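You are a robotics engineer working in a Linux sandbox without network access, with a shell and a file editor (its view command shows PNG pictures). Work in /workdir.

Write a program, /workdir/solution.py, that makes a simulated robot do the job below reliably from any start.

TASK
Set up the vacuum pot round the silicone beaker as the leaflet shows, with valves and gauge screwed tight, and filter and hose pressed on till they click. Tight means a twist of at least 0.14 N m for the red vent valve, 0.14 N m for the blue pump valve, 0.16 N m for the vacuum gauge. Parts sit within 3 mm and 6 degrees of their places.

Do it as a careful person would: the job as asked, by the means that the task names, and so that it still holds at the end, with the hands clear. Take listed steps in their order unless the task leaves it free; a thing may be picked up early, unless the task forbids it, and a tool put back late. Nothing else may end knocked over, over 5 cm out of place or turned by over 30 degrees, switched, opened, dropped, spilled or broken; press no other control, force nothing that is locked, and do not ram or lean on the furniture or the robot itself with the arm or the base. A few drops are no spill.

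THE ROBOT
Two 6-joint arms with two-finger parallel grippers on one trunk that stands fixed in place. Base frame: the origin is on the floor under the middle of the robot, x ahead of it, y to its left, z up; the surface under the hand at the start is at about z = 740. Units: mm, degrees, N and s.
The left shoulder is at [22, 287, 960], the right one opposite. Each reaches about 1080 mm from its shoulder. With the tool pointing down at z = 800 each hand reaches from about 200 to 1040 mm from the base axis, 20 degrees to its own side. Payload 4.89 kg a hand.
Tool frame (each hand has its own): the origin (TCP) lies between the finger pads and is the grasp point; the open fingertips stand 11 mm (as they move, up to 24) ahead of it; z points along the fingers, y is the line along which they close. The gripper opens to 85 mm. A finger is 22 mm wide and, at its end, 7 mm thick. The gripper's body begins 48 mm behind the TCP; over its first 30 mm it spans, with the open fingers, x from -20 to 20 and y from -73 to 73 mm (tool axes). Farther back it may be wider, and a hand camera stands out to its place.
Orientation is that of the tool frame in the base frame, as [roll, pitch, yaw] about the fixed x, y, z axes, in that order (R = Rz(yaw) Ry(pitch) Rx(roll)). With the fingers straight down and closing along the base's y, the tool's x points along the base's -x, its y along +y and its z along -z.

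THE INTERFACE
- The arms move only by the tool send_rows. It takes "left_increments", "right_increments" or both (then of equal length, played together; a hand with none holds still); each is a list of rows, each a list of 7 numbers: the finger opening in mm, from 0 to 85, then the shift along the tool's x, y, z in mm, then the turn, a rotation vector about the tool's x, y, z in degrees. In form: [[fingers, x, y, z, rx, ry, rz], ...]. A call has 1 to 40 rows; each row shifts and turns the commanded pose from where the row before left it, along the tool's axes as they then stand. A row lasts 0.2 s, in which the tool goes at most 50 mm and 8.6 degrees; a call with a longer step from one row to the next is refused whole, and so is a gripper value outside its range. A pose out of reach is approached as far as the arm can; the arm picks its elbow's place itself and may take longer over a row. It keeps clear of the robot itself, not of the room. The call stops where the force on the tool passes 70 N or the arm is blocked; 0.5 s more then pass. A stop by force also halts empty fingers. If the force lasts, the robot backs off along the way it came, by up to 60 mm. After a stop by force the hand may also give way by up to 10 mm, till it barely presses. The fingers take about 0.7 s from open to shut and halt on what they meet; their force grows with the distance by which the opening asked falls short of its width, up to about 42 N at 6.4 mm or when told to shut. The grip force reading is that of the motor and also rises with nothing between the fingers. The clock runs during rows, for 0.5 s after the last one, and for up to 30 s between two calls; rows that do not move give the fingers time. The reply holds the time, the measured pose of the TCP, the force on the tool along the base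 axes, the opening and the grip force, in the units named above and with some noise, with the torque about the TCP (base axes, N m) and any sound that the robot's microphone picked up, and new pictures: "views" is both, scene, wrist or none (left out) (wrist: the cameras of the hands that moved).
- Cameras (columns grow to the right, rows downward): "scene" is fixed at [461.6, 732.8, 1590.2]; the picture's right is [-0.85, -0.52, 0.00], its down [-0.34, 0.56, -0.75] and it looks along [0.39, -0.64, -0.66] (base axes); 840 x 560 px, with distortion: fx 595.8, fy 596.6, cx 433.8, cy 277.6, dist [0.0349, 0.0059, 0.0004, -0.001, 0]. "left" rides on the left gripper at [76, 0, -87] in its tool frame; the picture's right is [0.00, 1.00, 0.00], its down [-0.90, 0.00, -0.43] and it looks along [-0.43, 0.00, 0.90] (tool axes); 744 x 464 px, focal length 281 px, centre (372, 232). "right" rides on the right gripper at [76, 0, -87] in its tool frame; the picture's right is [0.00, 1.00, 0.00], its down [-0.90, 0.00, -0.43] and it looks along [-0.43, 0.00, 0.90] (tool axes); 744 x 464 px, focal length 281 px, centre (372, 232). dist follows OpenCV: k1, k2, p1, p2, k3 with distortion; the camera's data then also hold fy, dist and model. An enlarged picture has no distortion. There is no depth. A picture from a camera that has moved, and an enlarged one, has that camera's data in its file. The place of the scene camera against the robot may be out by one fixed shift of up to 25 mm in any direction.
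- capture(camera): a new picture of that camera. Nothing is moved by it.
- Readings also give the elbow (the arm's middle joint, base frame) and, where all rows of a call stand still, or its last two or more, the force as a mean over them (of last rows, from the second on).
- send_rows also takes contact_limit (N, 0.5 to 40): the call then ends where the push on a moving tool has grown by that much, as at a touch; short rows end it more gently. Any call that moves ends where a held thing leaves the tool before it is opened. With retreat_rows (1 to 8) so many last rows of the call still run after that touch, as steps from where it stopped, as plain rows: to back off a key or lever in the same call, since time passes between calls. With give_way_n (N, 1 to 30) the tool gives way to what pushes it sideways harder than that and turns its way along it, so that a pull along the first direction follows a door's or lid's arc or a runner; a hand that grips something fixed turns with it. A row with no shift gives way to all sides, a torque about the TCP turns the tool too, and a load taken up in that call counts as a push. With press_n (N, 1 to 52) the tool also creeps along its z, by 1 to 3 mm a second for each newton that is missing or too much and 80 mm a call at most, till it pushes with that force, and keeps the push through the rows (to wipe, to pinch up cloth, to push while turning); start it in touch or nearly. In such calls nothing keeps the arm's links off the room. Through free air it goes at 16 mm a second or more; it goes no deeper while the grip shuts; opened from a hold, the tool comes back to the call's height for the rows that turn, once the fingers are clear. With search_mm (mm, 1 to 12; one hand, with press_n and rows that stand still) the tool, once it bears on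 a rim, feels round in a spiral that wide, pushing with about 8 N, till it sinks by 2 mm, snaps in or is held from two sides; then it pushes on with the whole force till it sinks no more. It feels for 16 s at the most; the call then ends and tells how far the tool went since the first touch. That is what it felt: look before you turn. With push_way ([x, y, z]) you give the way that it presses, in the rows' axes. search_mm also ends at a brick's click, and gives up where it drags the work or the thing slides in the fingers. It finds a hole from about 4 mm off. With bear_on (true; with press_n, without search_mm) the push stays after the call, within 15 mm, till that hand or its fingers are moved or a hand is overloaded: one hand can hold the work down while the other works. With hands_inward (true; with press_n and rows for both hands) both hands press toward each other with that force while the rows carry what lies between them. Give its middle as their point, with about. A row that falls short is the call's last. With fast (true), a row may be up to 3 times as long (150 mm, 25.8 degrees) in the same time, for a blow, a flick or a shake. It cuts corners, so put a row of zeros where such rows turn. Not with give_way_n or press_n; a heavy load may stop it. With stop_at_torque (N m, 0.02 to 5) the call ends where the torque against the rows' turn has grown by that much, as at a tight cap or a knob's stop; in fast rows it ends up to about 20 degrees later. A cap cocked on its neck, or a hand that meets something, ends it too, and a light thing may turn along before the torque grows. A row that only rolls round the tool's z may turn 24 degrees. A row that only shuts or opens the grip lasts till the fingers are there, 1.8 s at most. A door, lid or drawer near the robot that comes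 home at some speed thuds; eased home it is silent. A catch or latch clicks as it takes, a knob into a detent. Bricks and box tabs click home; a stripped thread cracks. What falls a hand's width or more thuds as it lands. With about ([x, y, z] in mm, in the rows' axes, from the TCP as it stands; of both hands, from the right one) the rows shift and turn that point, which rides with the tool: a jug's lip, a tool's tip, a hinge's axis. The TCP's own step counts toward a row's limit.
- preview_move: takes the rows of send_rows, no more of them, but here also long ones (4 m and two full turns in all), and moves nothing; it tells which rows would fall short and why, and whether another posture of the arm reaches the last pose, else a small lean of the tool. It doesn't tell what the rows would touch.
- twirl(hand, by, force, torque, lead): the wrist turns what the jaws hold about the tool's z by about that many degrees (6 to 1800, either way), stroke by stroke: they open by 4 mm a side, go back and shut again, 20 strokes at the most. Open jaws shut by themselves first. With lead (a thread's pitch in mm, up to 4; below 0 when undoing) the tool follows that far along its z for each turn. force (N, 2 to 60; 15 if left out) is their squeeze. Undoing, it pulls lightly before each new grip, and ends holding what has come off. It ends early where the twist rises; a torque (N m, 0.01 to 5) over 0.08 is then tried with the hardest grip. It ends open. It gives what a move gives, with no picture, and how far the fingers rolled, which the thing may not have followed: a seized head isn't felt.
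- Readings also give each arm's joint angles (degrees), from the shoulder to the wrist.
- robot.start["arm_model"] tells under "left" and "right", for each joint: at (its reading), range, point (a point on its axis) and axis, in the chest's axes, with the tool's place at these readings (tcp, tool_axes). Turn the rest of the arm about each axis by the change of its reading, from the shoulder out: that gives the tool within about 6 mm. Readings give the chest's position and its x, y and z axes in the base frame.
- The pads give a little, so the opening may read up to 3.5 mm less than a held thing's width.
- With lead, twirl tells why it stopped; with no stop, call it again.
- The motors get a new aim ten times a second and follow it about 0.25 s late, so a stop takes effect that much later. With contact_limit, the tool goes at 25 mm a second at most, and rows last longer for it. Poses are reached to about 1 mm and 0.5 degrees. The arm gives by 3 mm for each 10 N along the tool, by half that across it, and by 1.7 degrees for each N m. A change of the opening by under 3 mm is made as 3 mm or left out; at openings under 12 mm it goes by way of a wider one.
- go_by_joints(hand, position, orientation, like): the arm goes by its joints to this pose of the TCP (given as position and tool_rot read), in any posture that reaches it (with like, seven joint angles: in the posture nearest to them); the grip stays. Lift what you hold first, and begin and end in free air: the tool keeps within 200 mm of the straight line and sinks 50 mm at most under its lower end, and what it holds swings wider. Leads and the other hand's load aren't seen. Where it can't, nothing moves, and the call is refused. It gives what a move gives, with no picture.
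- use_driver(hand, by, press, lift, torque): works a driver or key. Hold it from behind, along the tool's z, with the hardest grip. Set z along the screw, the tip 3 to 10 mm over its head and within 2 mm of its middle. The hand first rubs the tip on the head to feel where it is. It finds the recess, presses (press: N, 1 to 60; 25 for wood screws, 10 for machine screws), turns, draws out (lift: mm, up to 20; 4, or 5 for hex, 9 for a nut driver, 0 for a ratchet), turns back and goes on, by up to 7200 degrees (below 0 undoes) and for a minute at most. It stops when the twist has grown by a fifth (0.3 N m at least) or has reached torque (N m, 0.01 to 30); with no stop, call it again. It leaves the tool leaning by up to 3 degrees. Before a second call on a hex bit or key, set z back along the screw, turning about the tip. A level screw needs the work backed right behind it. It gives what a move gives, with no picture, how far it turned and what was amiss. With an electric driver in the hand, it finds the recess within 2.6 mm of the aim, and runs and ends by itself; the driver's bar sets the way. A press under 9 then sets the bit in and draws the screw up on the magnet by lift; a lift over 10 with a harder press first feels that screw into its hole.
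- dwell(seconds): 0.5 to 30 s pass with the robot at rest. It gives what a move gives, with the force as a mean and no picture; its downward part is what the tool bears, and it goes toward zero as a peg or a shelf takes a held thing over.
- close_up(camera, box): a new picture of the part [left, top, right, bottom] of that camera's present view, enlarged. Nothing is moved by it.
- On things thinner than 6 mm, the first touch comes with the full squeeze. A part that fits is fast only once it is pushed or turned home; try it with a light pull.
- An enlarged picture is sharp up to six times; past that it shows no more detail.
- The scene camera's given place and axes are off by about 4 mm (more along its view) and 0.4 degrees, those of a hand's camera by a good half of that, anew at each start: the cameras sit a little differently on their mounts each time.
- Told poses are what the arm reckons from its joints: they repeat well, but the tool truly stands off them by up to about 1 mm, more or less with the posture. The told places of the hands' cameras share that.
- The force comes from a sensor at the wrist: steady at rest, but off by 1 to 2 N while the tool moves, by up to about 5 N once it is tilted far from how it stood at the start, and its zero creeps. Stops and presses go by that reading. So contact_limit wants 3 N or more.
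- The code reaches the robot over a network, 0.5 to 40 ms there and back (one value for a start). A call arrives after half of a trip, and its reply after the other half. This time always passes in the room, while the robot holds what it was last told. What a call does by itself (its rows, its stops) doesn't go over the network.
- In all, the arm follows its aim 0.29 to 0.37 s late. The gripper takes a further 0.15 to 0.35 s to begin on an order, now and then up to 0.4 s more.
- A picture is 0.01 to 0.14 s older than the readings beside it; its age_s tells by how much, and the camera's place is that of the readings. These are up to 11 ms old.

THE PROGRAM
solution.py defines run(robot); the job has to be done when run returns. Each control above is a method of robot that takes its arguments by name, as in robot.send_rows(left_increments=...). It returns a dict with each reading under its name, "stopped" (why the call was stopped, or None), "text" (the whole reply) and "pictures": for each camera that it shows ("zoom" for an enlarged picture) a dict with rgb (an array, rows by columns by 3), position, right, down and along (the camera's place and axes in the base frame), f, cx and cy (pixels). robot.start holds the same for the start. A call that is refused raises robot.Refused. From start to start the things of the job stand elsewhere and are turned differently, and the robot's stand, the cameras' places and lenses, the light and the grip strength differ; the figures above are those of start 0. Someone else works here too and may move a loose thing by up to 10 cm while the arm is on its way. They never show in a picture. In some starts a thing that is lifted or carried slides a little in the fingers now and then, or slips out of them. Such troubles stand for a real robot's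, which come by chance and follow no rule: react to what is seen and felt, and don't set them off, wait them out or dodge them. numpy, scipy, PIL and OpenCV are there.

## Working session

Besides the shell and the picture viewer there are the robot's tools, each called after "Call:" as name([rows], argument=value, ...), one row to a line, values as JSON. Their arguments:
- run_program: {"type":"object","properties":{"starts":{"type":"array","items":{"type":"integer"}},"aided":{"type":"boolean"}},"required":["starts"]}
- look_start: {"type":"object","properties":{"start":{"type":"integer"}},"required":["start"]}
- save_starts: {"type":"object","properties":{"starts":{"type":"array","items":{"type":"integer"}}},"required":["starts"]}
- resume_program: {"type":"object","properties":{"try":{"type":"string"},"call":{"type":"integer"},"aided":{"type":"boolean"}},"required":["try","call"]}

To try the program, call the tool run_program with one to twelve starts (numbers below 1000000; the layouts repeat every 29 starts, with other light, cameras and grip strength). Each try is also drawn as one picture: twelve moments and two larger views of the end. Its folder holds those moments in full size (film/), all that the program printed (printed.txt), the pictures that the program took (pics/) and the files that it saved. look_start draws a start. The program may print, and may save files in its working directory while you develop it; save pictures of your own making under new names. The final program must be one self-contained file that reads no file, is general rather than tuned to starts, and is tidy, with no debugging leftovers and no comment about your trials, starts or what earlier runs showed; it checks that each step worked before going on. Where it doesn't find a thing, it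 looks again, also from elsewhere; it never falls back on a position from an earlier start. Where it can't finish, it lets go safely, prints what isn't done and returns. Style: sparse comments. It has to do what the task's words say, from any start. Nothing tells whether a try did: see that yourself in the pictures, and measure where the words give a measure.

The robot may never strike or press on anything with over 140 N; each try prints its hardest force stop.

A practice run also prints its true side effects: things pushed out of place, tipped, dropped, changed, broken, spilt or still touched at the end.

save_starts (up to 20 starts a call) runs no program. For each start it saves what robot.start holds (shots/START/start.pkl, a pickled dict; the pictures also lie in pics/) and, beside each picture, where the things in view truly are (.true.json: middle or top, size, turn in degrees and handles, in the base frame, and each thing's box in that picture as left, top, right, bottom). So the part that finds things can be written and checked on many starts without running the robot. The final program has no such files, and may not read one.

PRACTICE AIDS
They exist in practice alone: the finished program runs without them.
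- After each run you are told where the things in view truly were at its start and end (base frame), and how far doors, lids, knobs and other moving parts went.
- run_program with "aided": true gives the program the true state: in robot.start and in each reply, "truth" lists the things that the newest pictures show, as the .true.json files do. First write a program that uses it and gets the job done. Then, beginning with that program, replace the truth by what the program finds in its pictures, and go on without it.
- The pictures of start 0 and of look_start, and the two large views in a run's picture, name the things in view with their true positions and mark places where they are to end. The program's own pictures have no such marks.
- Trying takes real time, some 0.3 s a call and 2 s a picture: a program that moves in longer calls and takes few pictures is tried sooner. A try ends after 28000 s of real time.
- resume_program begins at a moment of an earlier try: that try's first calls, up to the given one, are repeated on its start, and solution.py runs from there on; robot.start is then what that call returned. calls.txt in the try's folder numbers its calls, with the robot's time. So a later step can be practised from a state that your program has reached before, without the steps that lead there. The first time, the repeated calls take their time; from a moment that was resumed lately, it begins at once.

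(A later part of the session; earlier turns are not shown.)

```bash
cd /workdir && ls && cat mk.sh && cat dev/trace.py && wc -l src/*
```

```text
__pycache__
dev
mk.sh
pics
runs
shots
solution.py
src
start0
v
#!/bin/sh
cd /workdir; cat src/[a-h]_*.py > solution.py; [ "$1" = clean ] || cat dev/trace.py $2 >> solution.py; python -m py_compile solution.py && wc -l solution.py


# ---- development trace
import time as _time, traceback as _tb, pickle as _pk
np.set_printoptions(precision=1, suppress=True, linewidth=220)
_NAMES={'pot':'vacuum pot','beaker':'silicone beaker','gasket':'rubber gasket','lid':'acrylic lid','red valve':'red vent valve','blue valve':'blue pump valve','gauge':'vacuum gauge','filter':'air filter','coupler':'blue hose coupler'}
class _R:
    def __init__(s,r): s.r=r; s.start=r.start; s.Refused=r.Refused; s.n=0; s.t=0; s.truth={}; s.f=open('trace.txt','w')
    def log(s,*a): print('[%d %.0f]'%(s.n,s.t),*a,file=s.f,flush=True)
    def __getattr__(s,k):
        def call(**kw):
            r=getattr(s.r,k)(**kw); s.n+=1; s.t=r.get('clock',s.t)
            for t in r.get('truth',None) or []: s.truth[t['name']]=t
            x=[(l[:17]+' touch' if 'as much as was asked' in l else l[:110]) for l in r['text'].split('\n') if k=='send_rows' and not l.startswith(('left_','right_','clock','chest')) and 'joints allow' not in l]
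            x=[l for l in x if not l.endswith('touch') or 'contact_limit' not in kw or kw['contact_limit']>5]
            if x:
                a='left' if 'left_increments' in kw else 'right'; s.log('    >',a,x,'F',np.array(r[a+'_wrist_force']),'w',r[a+'_gripper_width'])
            return r
        return call
def _d(name,T):
    t=_rob.truth.get(_NAMES[name]); m=middle_of(name,T)
    return '%s %s yaw %.0f tilt %.1f'%(name,np.r_[m[:2],T[2,3]],azimuth(T[:3,0 if stands(T) else 2]),angle_between(T[:3,2],Z))+(' TRUE %s %s y%s t%s'%(t['centre'][:2],t['foot_top_z'][0],t['yaw'],t['tilt']) if t else '')
def _wrap(cls,name,after=None,before=None):
    f=getattr(cls,name)
    def g(self,*a,**k):
        b=before(self,*a,**k) if before else None
        try: r=f(self,*a,**k)
        except Trouble as e: _rob.log('  !!',name,e); raise
        if after: after(self,r,b,*a,**k)
        return r
    setattr(cls,name,g)
_last=[None]; _views=[]
_fs=fit_solids
def fit_solids(*a,**k):
    r=_fs(*a,**k); _last.append(r.score); return r
def _sc(n): return ' '.join('%.2f'%x for x in _last[n:])
def _n(self,*a,**k): return len(_last)
def _tool(t): return 'lean %.0f tw %.0f %s'%(angle_between(t[:3,2],-Z),azimuth(-t[:3,2]) if t[2,2]>-.999 else azimuth(-t[:3,0]),'hi' if t[2,0]>=-1e-6 else 'lo')
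def _plan(self,p,b,name):
    T=self.scene.poses[name]; a=resting(T)@p.grasp.tool
    _pk.dump(self.scene.__dict__,open('scene%d.pkl'%_rob.n,'wb'))
    _rob.log('PLAN',name,'' if p.final else 'SHUNT %s'%p.goal[:3,3],p.arm.name,'%.1f'%p.cost,'w',p.grasp.hold.width,p.grasp.hold.opening,'pick',_tool(a),'place',_tool(p.goal@np.linalg.inv(T)@a),'yaw %.0f'%azimuth(p.goal[:3,0]))
_wrap(Planner,'bring',_plan)
_wrap(Planner,'stroke',lambda s,r,b,name,*a:_rob.log('STROKE',name,r[0].name,len(r[1]),_tool(r[1][0])))
def _survey(s,r,b):
    _rob.log('table %.1f'%s.scene.table,[ (c.calibrated,apply(c.mount_error,CAMERA_PLACE)-CAMERA_PLACE) for c in s.cameras.values()])
    for n,T in s.scene.poses.items(): _rob.log('  %.2f'%s.scene.scores[n],_d(n,T))
    _pk.dump(s.scene.__dict__,open('scene.pkl','wb'))
_wrap(Job,'survey',_survey)
_wrap(Job,'locate',lambda s,r,b,arm,name:_rob.log('  locate',_sc(b[0]),'by',(r-b[1])[:3,3],_d(name,r)),lambda s,arm,name:(len(_last),s.scene.poses[name]))
_wrap(Job,'take',lambda s,r,b,name,plan:_rob.log('  took %.2f'%_last[-5],'shown',_hf[0],'w',s.held.arm.width,_d(name,s.held.origin),'F',s.held.arm.reading('wrist_force')))
_hf=[None]
_wrap(Held,'fit',lambda s,r,b,v,T:_hf.__setitem__(0,'%.2f %s %.1f'%(r.score,(r.pose-T)[:3,3]@s.arm.pose[:3,:3],angle_between(r.pose[:3,2],T[:3,2]))))
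_wrap(Job,'see_held',lambda s,r,b,v:_rob.log('  held',_hf[0],'' if s.held.in_hand is b else 'SLID',_d(s.held.name,s.held.pose)),lambda s,v:s.held.in_hand)
_wrap(Job,'see_support',lambda s,r,b,name,v:_rob.log('  support',r,_sc(b[0]),'by',s.scene.seat(name)-b[1],'seat',s.scene.seat(name),_d(SEATS[name][0],s.scene.poses[SEATS[name][0]])),lambda s,name,v:(len(_last),s.scene.seat(name)))
def _low(s,r,b,T,*a):
    h=s.held; _rob.log('  lower',h.pose[:3,3]-(s.scene.seat(h.name) if SEATS[h.name][0] in s.scene.poses else 0),'F',h.arm.reading('wrist_force')-b)
_wrap(Job,'lower',_low,lambda s,*a:s.held.arm.reading('wrist_force'))
_wrap(Job,'inspect',lambda s,r,b,name,v:_rob.log('  inspect',_sc(b),'off',s.scene.poses[name][:3,3]-s.scene.seat(name),_d(name,s.scene.poses[name])),_n)
_wrap(Job,'tighten',lambda s,r,b,arm,name,foot,zero,ran:_rob.log('  stroke',ran,r,'zero %.2f twist %.2f'%(zero,arm.reading('wrist_torque')[2]-zero),'F',arm.reading('wrist_force'),'w',arm.width,'z %.1f'%(foot[2]-s.scene.seat(name)[2])))
for _k in ('review','seek','seek_stack','put_down','press','find_stack'): _wrap(Job,_k,lambda s,r,b,*a,_k=_k:_rob.log('  ok',_k,r))
_wrap(Job,'mount',lambda s,r,b,name:_rob.log('DONE',name,'cpu %.0f'%_time.process_time()))
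_po=Job.push_on
def _push(s,arm):
    _po(arm); _rob.log('  pushed',arm.clicked,s.held.pose[:3,3]-s.scene.seat(s.held.name),'F',arm.reading('wrist_force'))
Job.push_on=_push
_wrap(Job,'put_on'); _wrap(Job,'screw')
_wrap(Arm,'settle',lambda s,r,b:(_rob.log('    drift',(s.pose-b)[:3,3],turn_vector(s.pose[:3,:3]@b[:3,:3].T)) if length((s.pose-b)[:3,3])>3 else 0),lambda s:s.aim)
_wrap(Job,'reach',lambda s,r,b,arm,tool:length((arm.pose-tool)[:3,3])>1.2 and _rob.log('  reached',(arm.pose-tool)[:3,3]))
_lk=Camera.look
def _look(self,points=None):
    v=_lk(self,points); _views.append(dict(call=_rob.n,tool=v.tool,opening=v.opening,err=self.mount_error,tint=self.tint)); _pk.dump(_views,open('views.pkl','wb')); return v
Camera.look=_look
_run=run
def run(robot):
    global _rob
    _rob=_R(robot)
    try: _run(_rob)
    except Exception: _rob.log(_tb.format_exc()); raise
    _rob.log('END cpu %.0f'%_time.process_time())
  153 src/a_geometry.py
  120 src/b_shapes.py
  208 src/c_arm.py
  258 src/d_vision.py
  139 src/e_search.py
  112 src/f_scene.py
  252 src/g_plan.py
  548 src/h_job.py
 1790 total
```

```bash
cd /workdir && cat src/h_job.py
```

```text
# ---------------------------------------------------------------- the job

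SURVEY_HEIGHT = 1290.0
VIEWPOINTS = [(740, 460), (740, 230), (740, -30), (740, -260), (820, -130), (650, -130), (650, 110), (820, 110), (680, 350)]
PITCH = 1.35
TWISTS = {"red valve": 0.2, "blue valve": 0.2, "gauge": 0.22}
PUSH_FITS = ("filter", "coupler")


@dataclass
class Landing:
    rest: float  # height of the part's foot over its seat when it is just set on
    missed: float  # and when it has missed
    sink: float  # this far below a miss it is surely on
    spacing: float
    beside: float = 0.0  # this far off the middle it surely stands on top of the stud or nipple


LANDINGS = {"beaker": Landing(0, 9.5, 5.2, 2.2), "gasket": Landing(0, 7, 3.8, 2.2), "lid": Landing(0, 7, 3.8, 2.2),
            **dict.fromkeys(TWISTS, Landing(4.2, 7.8, 2.0, 1.3, 3.5)), **dict.fromkeys(PUSH_FITS, Landing(3, 14, 2.4, 2.0, 7))}


@dataclass
class Held:
    name: str
    arm: Arm
    hold: Hold
    in_hand: np.ndarray
    origin: np.ndarray
    shown: np.ndarray = None

    @property
    def pose(self):
        return self.arm.pose @ self.in_hand

    def tool_for(self, T):
        return T @ np.linalg.inv(self.in_hand)

    def fit(self, view, T):
        """Fits the part with the freedom that it has between the pads."""
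        tool, axis, small = self.arm.pose, T[:3, 2], self.name in LYING
        across, pivot = tool[:3, 1], apply(tool, (fingertip(self.hold.width) - 7) * Z)
        sight = unit(pivot - view.eye)
        along = unit(np.cross(across, axis)) if abs(across @ axis) < 0.7 else tool[:3, 0]
        if small:  # too small to show its distance
            along = unit(np.cross(across, sight if abs(sight @ axis) > 0.87 else along))
        frame = np.c_[along, across, np.cross(along, across)]

        def fitted(T, play):
            spread = [play, 0.5, 0.2, 0.5, 0.4 * play, 0.5] if small else [play, 0.5, play, 2 if self.name == "gasket" else 0.5, 1.5 * play, 2]
            return fit_solids([view], SHAPES[self.name], T, spread, frame, pivot=pivot)

        near, far = fitted(fitted(T, 1.2).pose, 1.2), fitted(fitted(T, 5).pose, 1.2)
        return far if far.score > near.score + 0.04 else near


class Job:
    def __init__(self, robot):
        self.arms = [Arm(robot, "left"), Arm(robot, "right")]
        self.cameras = {arm: Camera(arm) for arm in self.arms}
        self.scene = Scene()
        self.planner = Planner(self.scene, self.arms)
        self.held, self.done, self.clicked = None, [], {}

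    # -------- moving

    def route(self, arm, goal):
        scene, other, opening = self.scene, self.other(arm), max(arm.opening, arm.width)
        room = Room(SURVEY_HEIGHT - 280, other.spheres(other.aim))
        if scene.low is not None:
            room = Room(scene.table, np.vstack([scene.spheres(), room.spheres]))
        if len(arm.load) and self.held.name == "coupler":
            return arm.route(arm.aim, goal, self.planner.hose_detours(arm, arm.aim, goal), room, opening, arm.load, False)
        return arm.route(arm.aim, goal, arm.detours(arm.aim, goal, room.table, len(arm.load)), room, opening, arm.load)

    def other(self, arm):
        return self.arms[1 - self.arms.index(arm)]

    def run_path(self, arm, path):
        if path is None:
            raise Trouble(f"no clear way for the {arm.name} arm")
        if not arm.play(path):
            raise Trouble(f"the {arm.name} arm stopped: {arm.reply['stopped']}")
        arm.settle()

    def park(self, arm):
        if not arm.parked:
            self.run_path(arm, self.route(arm, arm.parking))

    def go(self, arm, goal):
        self.park(self.other(arm))
        self.run_path(arm, self.route(arm, goal))

    def let_go(self, arm, opening, standoff=STANDOFF):
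        arm.grip(opening)
        arm.load, self.held = NO_SPHERES, None
        arm.line(backed(arm.aim, standoff), 12)
        arm.settle()

    # -------- looking

    def look_down(self, arm, eye, like):
        """Brings the empty hand's camera to eye, looking straight down, with the hand turned about as given."""
        self.park(self.other(arm))
        turns = np.array([leaning(towards, 25) for towards in range(0, 360, 15)])
        tools = pose(turns, eye - turns @ CAMERA_PLACE)
        costs = arm.strain(tools) + np.linalg.norm(turn_vector(turns @ like[:3, :3].T), axis=1) / 60
        for i in np.argsort(costs)[:min(4, np.isfinite(costs).sum())]:
            path = self.route(arm, tools[i])
            if path is not None:
                self.run_path(arm, path)
                return True
        return False

    def view_from(self, x, y):
        arm = self.arms[0 if y > 100 else 1]
        arm.opening, camera = 85.0, self.cameras[arm]
        if not self.look_down(arm, np.array([x, y, SURVEY_HEIGHT]), arm.parking):
            return camera, None
        if not camera.calibrated:
            camera.calibrate()
        return camera, camera.look()

    def survey(self):
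        """Finds the table, the parts and what else is in the way."""
        scene, views = self.scene, []
        for count, (x, y) in enumerate(2 * VIEWPOINTS):
            if count >= 4 and all(map(scene.sure_of, SHAPES)) or count >= len(VIEWPOINTS) and len(scene.poses) == len(SHAPES):
                break
            camera, view = self.view_from(x, y)
            if view is not None:
                views.append(view)
                scene.table = scene.table or table_height(camera, view)
                if scene.table:
                    scene.find(camera, view, SHAPES)
        if "pot" not in scene.poses:
            raise Trouble("the pot wasn't found")
        scene.measure_table(views)
        scene.first_places = [T[:2, 3] for T in scene.poses.values()]
        scene.note_clutter(views)

    def views_near(self, place):
        for x, y in sorted(VIEWPOINTS, key=lambda point: length(place - point)):
            camera, view = self.view_from(x, y)
            if view is not None:
                yield camera, view

    def review(self, place):
        """Takes a new look at what lies round a place."""
        scene = self.scene
        for camera, view in self.views_near(place):
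            names = [name for name in scene.loose() if length(scene.poses[name][:2, 3] - place) < 200]
            for name in names:
                scene.note(name, fit_resting([view], name, scene.poses[name], scene.things([name])))
            scene.find(camera, view, names)
            return scene.note_clutter([view], 300)

    def seek(self, name):
        """Looks for a lost part from above, first where it was last."""
        scene = self.scene
        for camera, view in self.views_near(scene.last_places.get(name, scene.poses["pot"][:2, 3])):
            scene.find(camera, view, [name])
            if scene.sure_of(name):
                return
        if name not in scene.poses:
            raise Lost(f"the {name} wasn't found")

    def locate(self, arm, name):
        """Looks closely at a loose part before it is taken."""
        scene, camera = self.scene, self.cameras[arm]
        expected, others = scene.poses[name], scene.things([name])
        view = camera.look(points_round(name, expected, 12))
        rise = 2.0 if radius_of(name) > 25 else 0.5
        fit = fit_resting([view], name, fit_resting([view], name, expected, others, rise=rise).pose, others, shift=2, rise=rise)
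        if fit.score < SURE:
            fit = best([fit, scene.search(camera, camera.look(), name, scene.table, others)])
        if fit.score < LIKELY:
            scene.forget(name)
            raise Moved(f"the {name} is gone from its place")
        if radius_of(name) > 25 and fit.score > SURE:
            scene.raise_table(np.clip(0.7 * (fit.pose[2, 3] - scene.table), -3, 3))
        scene.note(name, fit)
        if distance_between(name, expected, fit.pose) > 9:
            raise Moved(f"the {name} has moved")
        return fit.pose

    def see_held(self, view):
        """Follows the part if it has slid in the fingers since it last showed."""
        held = self.held
        before = held.arm.pose @ held.shown
        fit = held.fit(view, before)
        if fit.score < LIKELY:
            raise Trouble(f"the {held.name} doesn't show as it should in the fingers")
        points = SPHERES[held.name][:, :3]
        old, new = apply(before, points), apply(fit.pose, points)
        slide = np.linalg.norm(view.project(new) - view.project(old), axis=1) * view.depth(old) / view.focal
        if slide[view.sees(old, hand=False)].max(initial=0) > (1.6 if held.name in LYING else 1.0):
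            shown = np.linalg.inv(held.arm.pose) @ fit.pose
            held.in_hand, held.shown = shown @ np.linalg.inv(held.shown) @ held.in_hand, shown
            held.arm.load = spheres_of(held.name, held.in_hand)

    def see_support(self, name, views):
        """Measures where the part's seat is."""
        scene, (support, place) = self.scene, SEATS[name]
        in_view = [(SHAPES[self.held.name], self.held.pose)] if self.held else []
        base = "lid" if name in PUSH_FITS else support
        if name == "lid" and self.held:
            fit = fit_solids(views, GASKET_UNDER_LID, scene.poses[base], [3, 3, 0.5, 0, 0, 0], others=in_view)
            fit.score *= 1.4
        else:
            riders = [rider for rider in TWISTS if rider in self.done and base == "lid"]
            solids = SHAPES[base] + [replace(solid, a=solid.a + SEATS[rider][1], b=solid.b + SEATS[rider][1])
                                     for rider in riders for solid in SHAPES[rider]]
            fit = fit_solids(views, solids, scene.poses[base], [3, 3, 1, 0, 0, 3 * (base != "gasket")],
                             others=scene.things([base, *riders]) + in_view, pivot=scene.poses[base][:3, 3])
        if fit.score < 0.3:
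            return False
        scene.note(base, fit)
        if base == "lid":
            T = scene.poses[support]
            near = [solid for solid in SHAPES[support] if length((solid.a - place)[:2]) < 1 and solid.rb < 30]
            fit = fit_solids(views, near, T, [0.7, 0.7, 0.5, 0, 0, 0], others=scene.things([support]) + in_view)
            if fit.score > LIKELY:
                scene.note(support, fit)
        return True

    def find_stack(self, camera, view):
        """Searches the view for the pot, by what lies on top of it."""
        scene = self.scene
        top = next(name for name in ("lid", "gasket", "pot") if name == "pot" or name in scene.built)
        old = scene.poses[top]
        in_view = [(SHAPES[self.held.name], self.held.pose)] if self.held else []
        fit = scene.search(camera, view, top, old[2, 3], in_view)
        if fit.score < LIKELY:
            return False
        scene.note("pot", Fit(fit.pose @ np.linalg.inv(old) @ scene.poses["pot"], fit.score))
        if top == "gasket":
            guesses = [upright(scene.poses["pot"][:3, 3], yaw) for yaw in range(0, 180, 4)]
            scene.poses["pot"] = best_guess(view, "pot", guesses, scene.things(["pot"]) + in_view).pose
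        return True

    def seek_stack(self):
        if not any(self.find_stack(camera, view) for camera, view in self.views_near(self.scene.poses["pot"][:2, 3])):
            raise Lost("the pot wasn't found")

    def inspect(self, name, views):
        """Checks that the part sits on its seat, and notes it as built if so."""
        scene, rest, missed = self.scene, LANDINGS[name].rest, LANDINGS[name].missed
        if not self.see_support(name, views):
            raise Trouble(f"what the {name} sits on doesn't show")
        seat, others = scene.seat(name), scene.things([name])
        tilt = 1.5 if radius_of(name) > 80 else 3 * (name == "beaker")
        fit = fit_solids(views, SHAPES[name], scene.poses[name], [2, 2, 2.5, tilt, tilt, 4], others=others)
        offset, slant = fit.pose[:3, 3] - seat, angle_between(fit.pose[:3, 2], Z)
        sits = fit.score > 0.3 and length(offset[:2]) < 4 and offset[2] < (rest + missed) / 2 + 1 and slant < 1.2 * tilt + 0.5
        if name in scene.built:
            scene.built.remove(name)
        if not sits:
            scene.note(name, fit) if fit.score > LIKELY else scene.forget(name)
            raise Trouble(f"the {name} doesn't sit right")
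        height = np.clip(offset[2], 0, rest)
        level = upright(np.r_[middle_of(name, fit.pose)[:2], seat[2] + height], azimuth(fit.pose[:3, 0]))
        scene.note(name, fit_resting(views, name, level, others, shift=1))
        scene.built.append(name)

    # -------- handling

    def take(self, name, plan):
        scene, arm, hold = self.scene, plan.arm, plan.grasp.hold
        arm.opening = hold.opening
        self.go(arm, backed(resting(scene.poses[name]) @ plan.grasp.tool, STANDOFF))
        T = self.locate(arm, name)
        tool = resting(T) @ plan.grasp.tool
        self.planner.failed.append(tool)
        self.reach(arm, tool)
        if not -4 < arm.grip(hold.squeeze) - hold.width < 2.5:
            self.let_go(arm, hold.opening)
            scene.doubt = T[:2, 3]
            raise Trouble(f"the grip on the {name} has the wrong width")
        view = self.cameras[arm].look(points_round(name, T, 12))
        fit = fit_resting([view], name, T, shift=2, rise=0.2)
        T = fit.pose if fit.score > LIKELY else T
        self.held = Held(name, arm, hold, np.linalg.inv(arm.pose) @ T, T)
        self.held.shown = np.linalg.inv(arm.pose) @ self.held.fit(view, T).pose
        arm.load = spheres_of(name, self.held.in_hand)
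        scene.forget(name)
        arm.sounds = ""
        arm.line(shifted(arm.aim, LIFT * Z), 8)
        self.check_grip()

    def reach(self, arm, tool):
        """Goes in along the fingers, feeling for anything in the way."""
        start = arm.aim
        stops = [start, backed(tool, length((start - tool)[:3, 3]) - 8), backed(tool, 12), tool]
        arm.play(np.concatenate([between(A, B, step, 3) for A, B, step in zip(stops, stops[1:], (4, 4, 2))]), contact_limit=6)
        if length((arm.pose - tool)[:3, 3]) > 3:
            arm.line(stops[1], 12)
            self.scene.doubt = tool[:2, 3]
            raise Trouble("something is in the fingers' way")

    def check_grip(self):
        if not self.holding():
            raise Trouble(f"the {self.held.name} has left the fingers")

    def holding(self):
        held = self.held
        return held.arm.width > held.hold.width - 4 and "left the tool" not in held.arm.reply["text"]

    def carry(self, T):
        self.go(self.held.arm, self.held.tool_for(T))
        self.check_grip()

    def lower(self, T, limit=4.5):
        """Lowers the held part towards T till it bears; tells how far above T it is then."""
        self.held.arm.line(self.held.tool_for(T), 1.2, contact_limit=limit)
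        self.check_grip()
        return self.held.pose[2, 3] - T[2, 3]

    def put_down(self, goal):
        held, scene = self.held, self.scene
        self.carry(shifted(goal, LIFT * Z))
        self.see_held(self.cameras[held.arm].look(points_round(held.name, held.pose, 12)))
        held.arm.line(held.tool_for(shifted(goal, 8 * Z)), 4, contact_limit=6)
        self.lower(shifted(goal, -5 * Z))
        scene.note(held.name, Fit(goal, SURE))
        self.let_go(held.arm, held.hold.opening)
        if held.name == "coupler":
            scene.doubt = goal[:2, 3]

    def hover(self, name, goal):
        """Brings the held part just over its seat, by sight. Returns its pose on the seat."""
        held, scene = self.held, self.scene
        arm, camera = held.arm, self.cameras[held.arm]
        for _ in range(3):
            self.carry(shifted(goal, hover_of(name) * Z))
            views = [camera.look()]
            self.see_held(views[0])
            if self.see_support(name, views):
                break
            if not self.find_stack(camera, views[0]):
                scene.stack_lost = True
                raise Trouble("the pot is gone from its place")
            cost, goal = self.planner.goal_for(arm, name, arm.pose, held.pose, held.hold.opening, *self.planner.seats(name))
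            if not np.isfinite(cost):
                raise Trouble(f"no way to put the {name} on")
        else:
            raise Trouble(f"what the {name} goes on doesn't show")
        goal = pose(goal[:3, :3], scene.seat(name))
        arm.line(held.tool_for(shifted(goal, (hover_of(name) - 10) * Z)), 5)
        if not arm.line(held.tool_for(shifted(goal, (LANDINGS[name].missed + 9) * Z)), 5, contact_limit=8):
            raise Trouble(f"the {name} has met something on its way down")
        arm.settle()
        views.append(camera.look(np.vstack([points_round(name, T, 15) for T in (held.pose, goal)])))
        self.see_held(views[1])
        self.see_support(name, views)
        return pose(goal[:3, :3], scene.seat(name))

    def touch(self, T, above, below):
        """Brings the held part over T and lowers it till it bears; tells its height over T."""
        arm, start = self.held.arm, self.held.tool_for(shifted(T, above * Z))
        clear = shifted(arm.aim, max(0, start[2, 3] - arm.aim[2, 3]) * Z)
        arm.play(np.concatenate([between(arm.aim, clear, 3, 3), between(clear, start, 3, 3)]))
        return self.lower(shifted(T, -below * Z)) - below

    def set_on(self, name, goal):
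        """Lowers the held part onto its seat, feeling round if it misses."""
        landing, goal = LANDINGS[name], self.hover(name, goal)
        sight = azimuth(goal[:3, 3] - apply(self.held.arm.pose, CAMERA_PLACE))
        along, across, missed = heading(sight), heading(sight + 90), landing.missed
        if landing.beside:
            missed = self.touch(shifted(goal, landing.beside * across), missed + 9, 6)
        below = landing.missed - landing.rest + 5 - missed
        for i, j in sorted(product(range(-3, 4), repeat=2), key=lambda step: np.hypot(step[0] + 0.1, 1.6 * step[1]))[:21]:
            if self.touch(shifted(goal, landing.spacing * (i * along + j * across)), missed + 4, below) < missed - landing.sink:
                return
        raise Trouble(f"the {name} doesn't go on")

    def push_on(self, arm):
        """Pushes the held part down its nipple, which leads it sideways."""
        home = arm.pose[2, 3] - (self.held.pose[2, 3] - self.scene.seat(self.held.name)[2])
        for limit, depth in ((10, 2), (25, 11)):
            arm.line(pose(arm.aim[:3, :3], np.r_[arm.pose[:2, 3], arm.aim[2, 3]]))
            if not arm.clicked:
                arm.line(shifted(arm.aim, (home - depth - arm.aim[2, 3]) * Z), 1.0, contact_limit=limit)

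    def put_on(self, name):
        """Takes the part from the table and leaves it on its seat."""
        scene = self.scene
        if name not in scene.poses:
            self.seek(name)
        plan = self.planner.bring(name)
        self.take(name, plan)
        if not plan.final:
            self.put_down(plan.goal)
            self.planner.failed.pop()
            raise Moved(f"the {name} now lies where it is easier to take")
        arm, held = plan.arm, self.held
        self.set_on(name, plan.goal)
        if name in PUSH_FITS:
            self.push_on(arm)
            self.clicked[name] = arm.clicked
        scene.note(name, Fit(upright(scene.seat(name) + LANDINGS[name].rest * Z, azimuth(held.pose[:3, 0])), SURE))
        scene.built.append(name)
        self.let_go(arm, held.hold.opening)
        if name not in TWISTS:
            self.look_over(arm, name)

    def look_over(self, arm, name):
        scene, camera = self.scene, self.cameras[arm]
        views = [camera.look()]
        if self.look_down(arm, scene.seat(name) + (height_of(name) + 190) * Z, arm.aim):
            views.append(camera.look(points_round("pot", shifted(scene.poses["pot"], 90 * Z), 10)))
        self.inspect(name, views)

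    def press(self, name):
        """Pushes the part home with the shut fingertips."""
        top = height_of(name) * Z

        def tool_at(lean):
            R = leaning(0, lean)
            return pose(R, top - R @ [-8 * (lean > 0), 0, fingertip(0)])

        arm, (tool,) = self.planner.stroke(name, tool_at, 0, [1])
        arm.opening = 0.0
        self.go(arm, shifted(tool, self.scene.poses[name][:3, 3] + 40 * Z))
        if not self.see_support(name, [self.cameras[arm].look()]):
            raise Trouble(f"what the {name} sits on doesn't show")
        tool = shifted(tool, self.scene.poses[name][:3, 3])
        arm.line(shifted(tool, 8 * Z), 8)
        arm.sounds = ""
        arm.line(shifted(tool, -18 * Z), 1.0, contact_limit=38)
        arm.line(shifted(tool, 40 * Z), 8)
        self.clicked[name] = arm.clicked
        if not arm.clicked:
            arm.opening = 85.0
            self.look_over(arm, name)
            raise Trouble(f"the {name} hasn't clicked")

    def screw(self, name):
        """Turns the part down, stroke by stroke, till the wrist feels the twist asked for."""
        scene, hold = self.scene, STANDING_HOLDS[name]
        arm, tools = self.planner.stroke(name, lambda lean: pinch(leaning(0, lean), hold.at * Z, hold.floor, hold.width),
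                                         hold.opening, [31, 25, 19, 13, 7])
        arm.opening, views = hold.opening, []
        for tool in tools[[min(22, len(tools) - 1), 0]]:
            self.go(arm, backed(shifted(tool, scene.poses[name][:3, 3]), SHORT_STANDOFF))
            views.append(self.cameras[arm].look(points_round(name, scene.poses[name], 35)))
        self.inspect(name, views)
        foot, lowest = scene.poses[name][:3, 3].copy(), scene.seat(name)[2] - 1
        self.reach(arm, shifted(tools[0], foot))
        sink = PITCH * SWING / 360 * np.arange(len(tools))[:, None] * Z
        for _ in range(0, 2000, SWING * (len(tools) - 1)):
            if abs(arm.grip(0) - hold.width) > 3:
                self.let_go(arm, hold.opening, SHORT_STANDOFF)
                scene.built.remove(name)
                scene.forget(name)
                raise Trouble(f"the grip on the {name} has the wrong width")
            arm.rest()
            zero = arm.reading("wrist_torque")[2]
            stroke = shifted(tools, foot - sink)
            ran = arm.play(stroke[1:], stop_at_torque=0.08)
            tight = self.tighten(arm, name, foot, zero, ran)
            foot[2] = max(lowest, foot[2] + arm.aim[2, 3] - stroke[0, 2, 3])
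            if tight:
                scene.poses[name] = upright(np.r_[foot[:2], scene.seat(name)[2]])
                return self.let_go(arm, hold.opening, SHORT_STANDOFF)
            arm.grip(hold.opening)
            back = shifted(tools, foot)
            reached = np.linalg.norm((back - arm.aim)[:, :3, :3], axis=(1, 2)).argmin()
            rolls = angle_between(tools[0, :3, 2], -Z) < 1
            arm.play(np.concatenate([back[reached:0:-2 if rolls else -1], back[:1]]))
        self.let_go(arm, hold.opening, SHORT_STANDOFF)
        raise Trouble(f"the {name} doesn't get tight")

    def tighten(self, arm, name, foot, zero, ran):
        """Goes on in small steps while the twist is high; tells whether it has reached its aim."""
        for _ in range(30):
            arm.rest()
            twist = arm.reading("wrist_torque")[2] - zero
            if twist >= TWISTS[name]:
                return True
            step = about(foot, -np.clip(60 * (TWISTS[name] - twist), 2, 5) * Z) @ arm.aim
            if twist < 0.07 and ran or not arm.follows(np.array([arm.aim, step])) or not arm.play(step[None]):
                break
        return False

    # -------- the steps

    def recover(self):
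        """Empties the hand after a mishap."""
        held, scene = self.held, self.scene
        if held and not self.holding():
            scene.doubt = scene.last_places[held.name] = held.pose[:2, 3]
            held.arm.load, self.held = NO_SPHERES, None
        elif held:
            held.arm.line(shifted(held.arm.aim, 20 * Z), 6)
            self.put_down(held.origin)
        if scene.stack_lost:
            self.seek_stack()
            scene.stack_lost = False
        if scene.doubt is not None:
            self.review(scene.doubt)
            scene.doubt = None

    def mount(self, name):
        failures = 0
        while name not in self.done:
            try:
                self.recover()
                if name not in self.scene.built:
                    self.put_on(name)
                if name in TWISTS:
                    self.screw(name)
                elif name in PUSH_FITS and not self.clicked[name]:
                    self.press(name)
                self.done.append(name)
            except Trouble as trouble:
                print(f"{name}: {trouble}")
                failures += trouble.weight
                if failures > 12:
                    raise

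    def finish(self):
        """Lets go of anything held and takes the hands away."""
        try:
            self.recover()
        except Trouble:
            if self.held:
                self.held.arm.line(shifted(self.held.arm.aim, -300 * Z), 3, contact_limit=5)
                self.let_go(self.held.arm, self.held.hold.opening)
        for arm in self.arms:
            try:
                self.park(arm)
            except Trouble:
                arm.line(backed(arm.aim, STANDOFF), 10, contact_limit=10)


def run(robot):
    job = Job(robot)
    try:
        job.survey()
        for name in SEATS:
            job.mount(name)
    except (Trouble, robot.Refused) as trouble:
        print(f"Stopped, as {trouble}. Not done: {', '.join(name for name in SEATS if name not in job.done)}.")
    job.finish()
```

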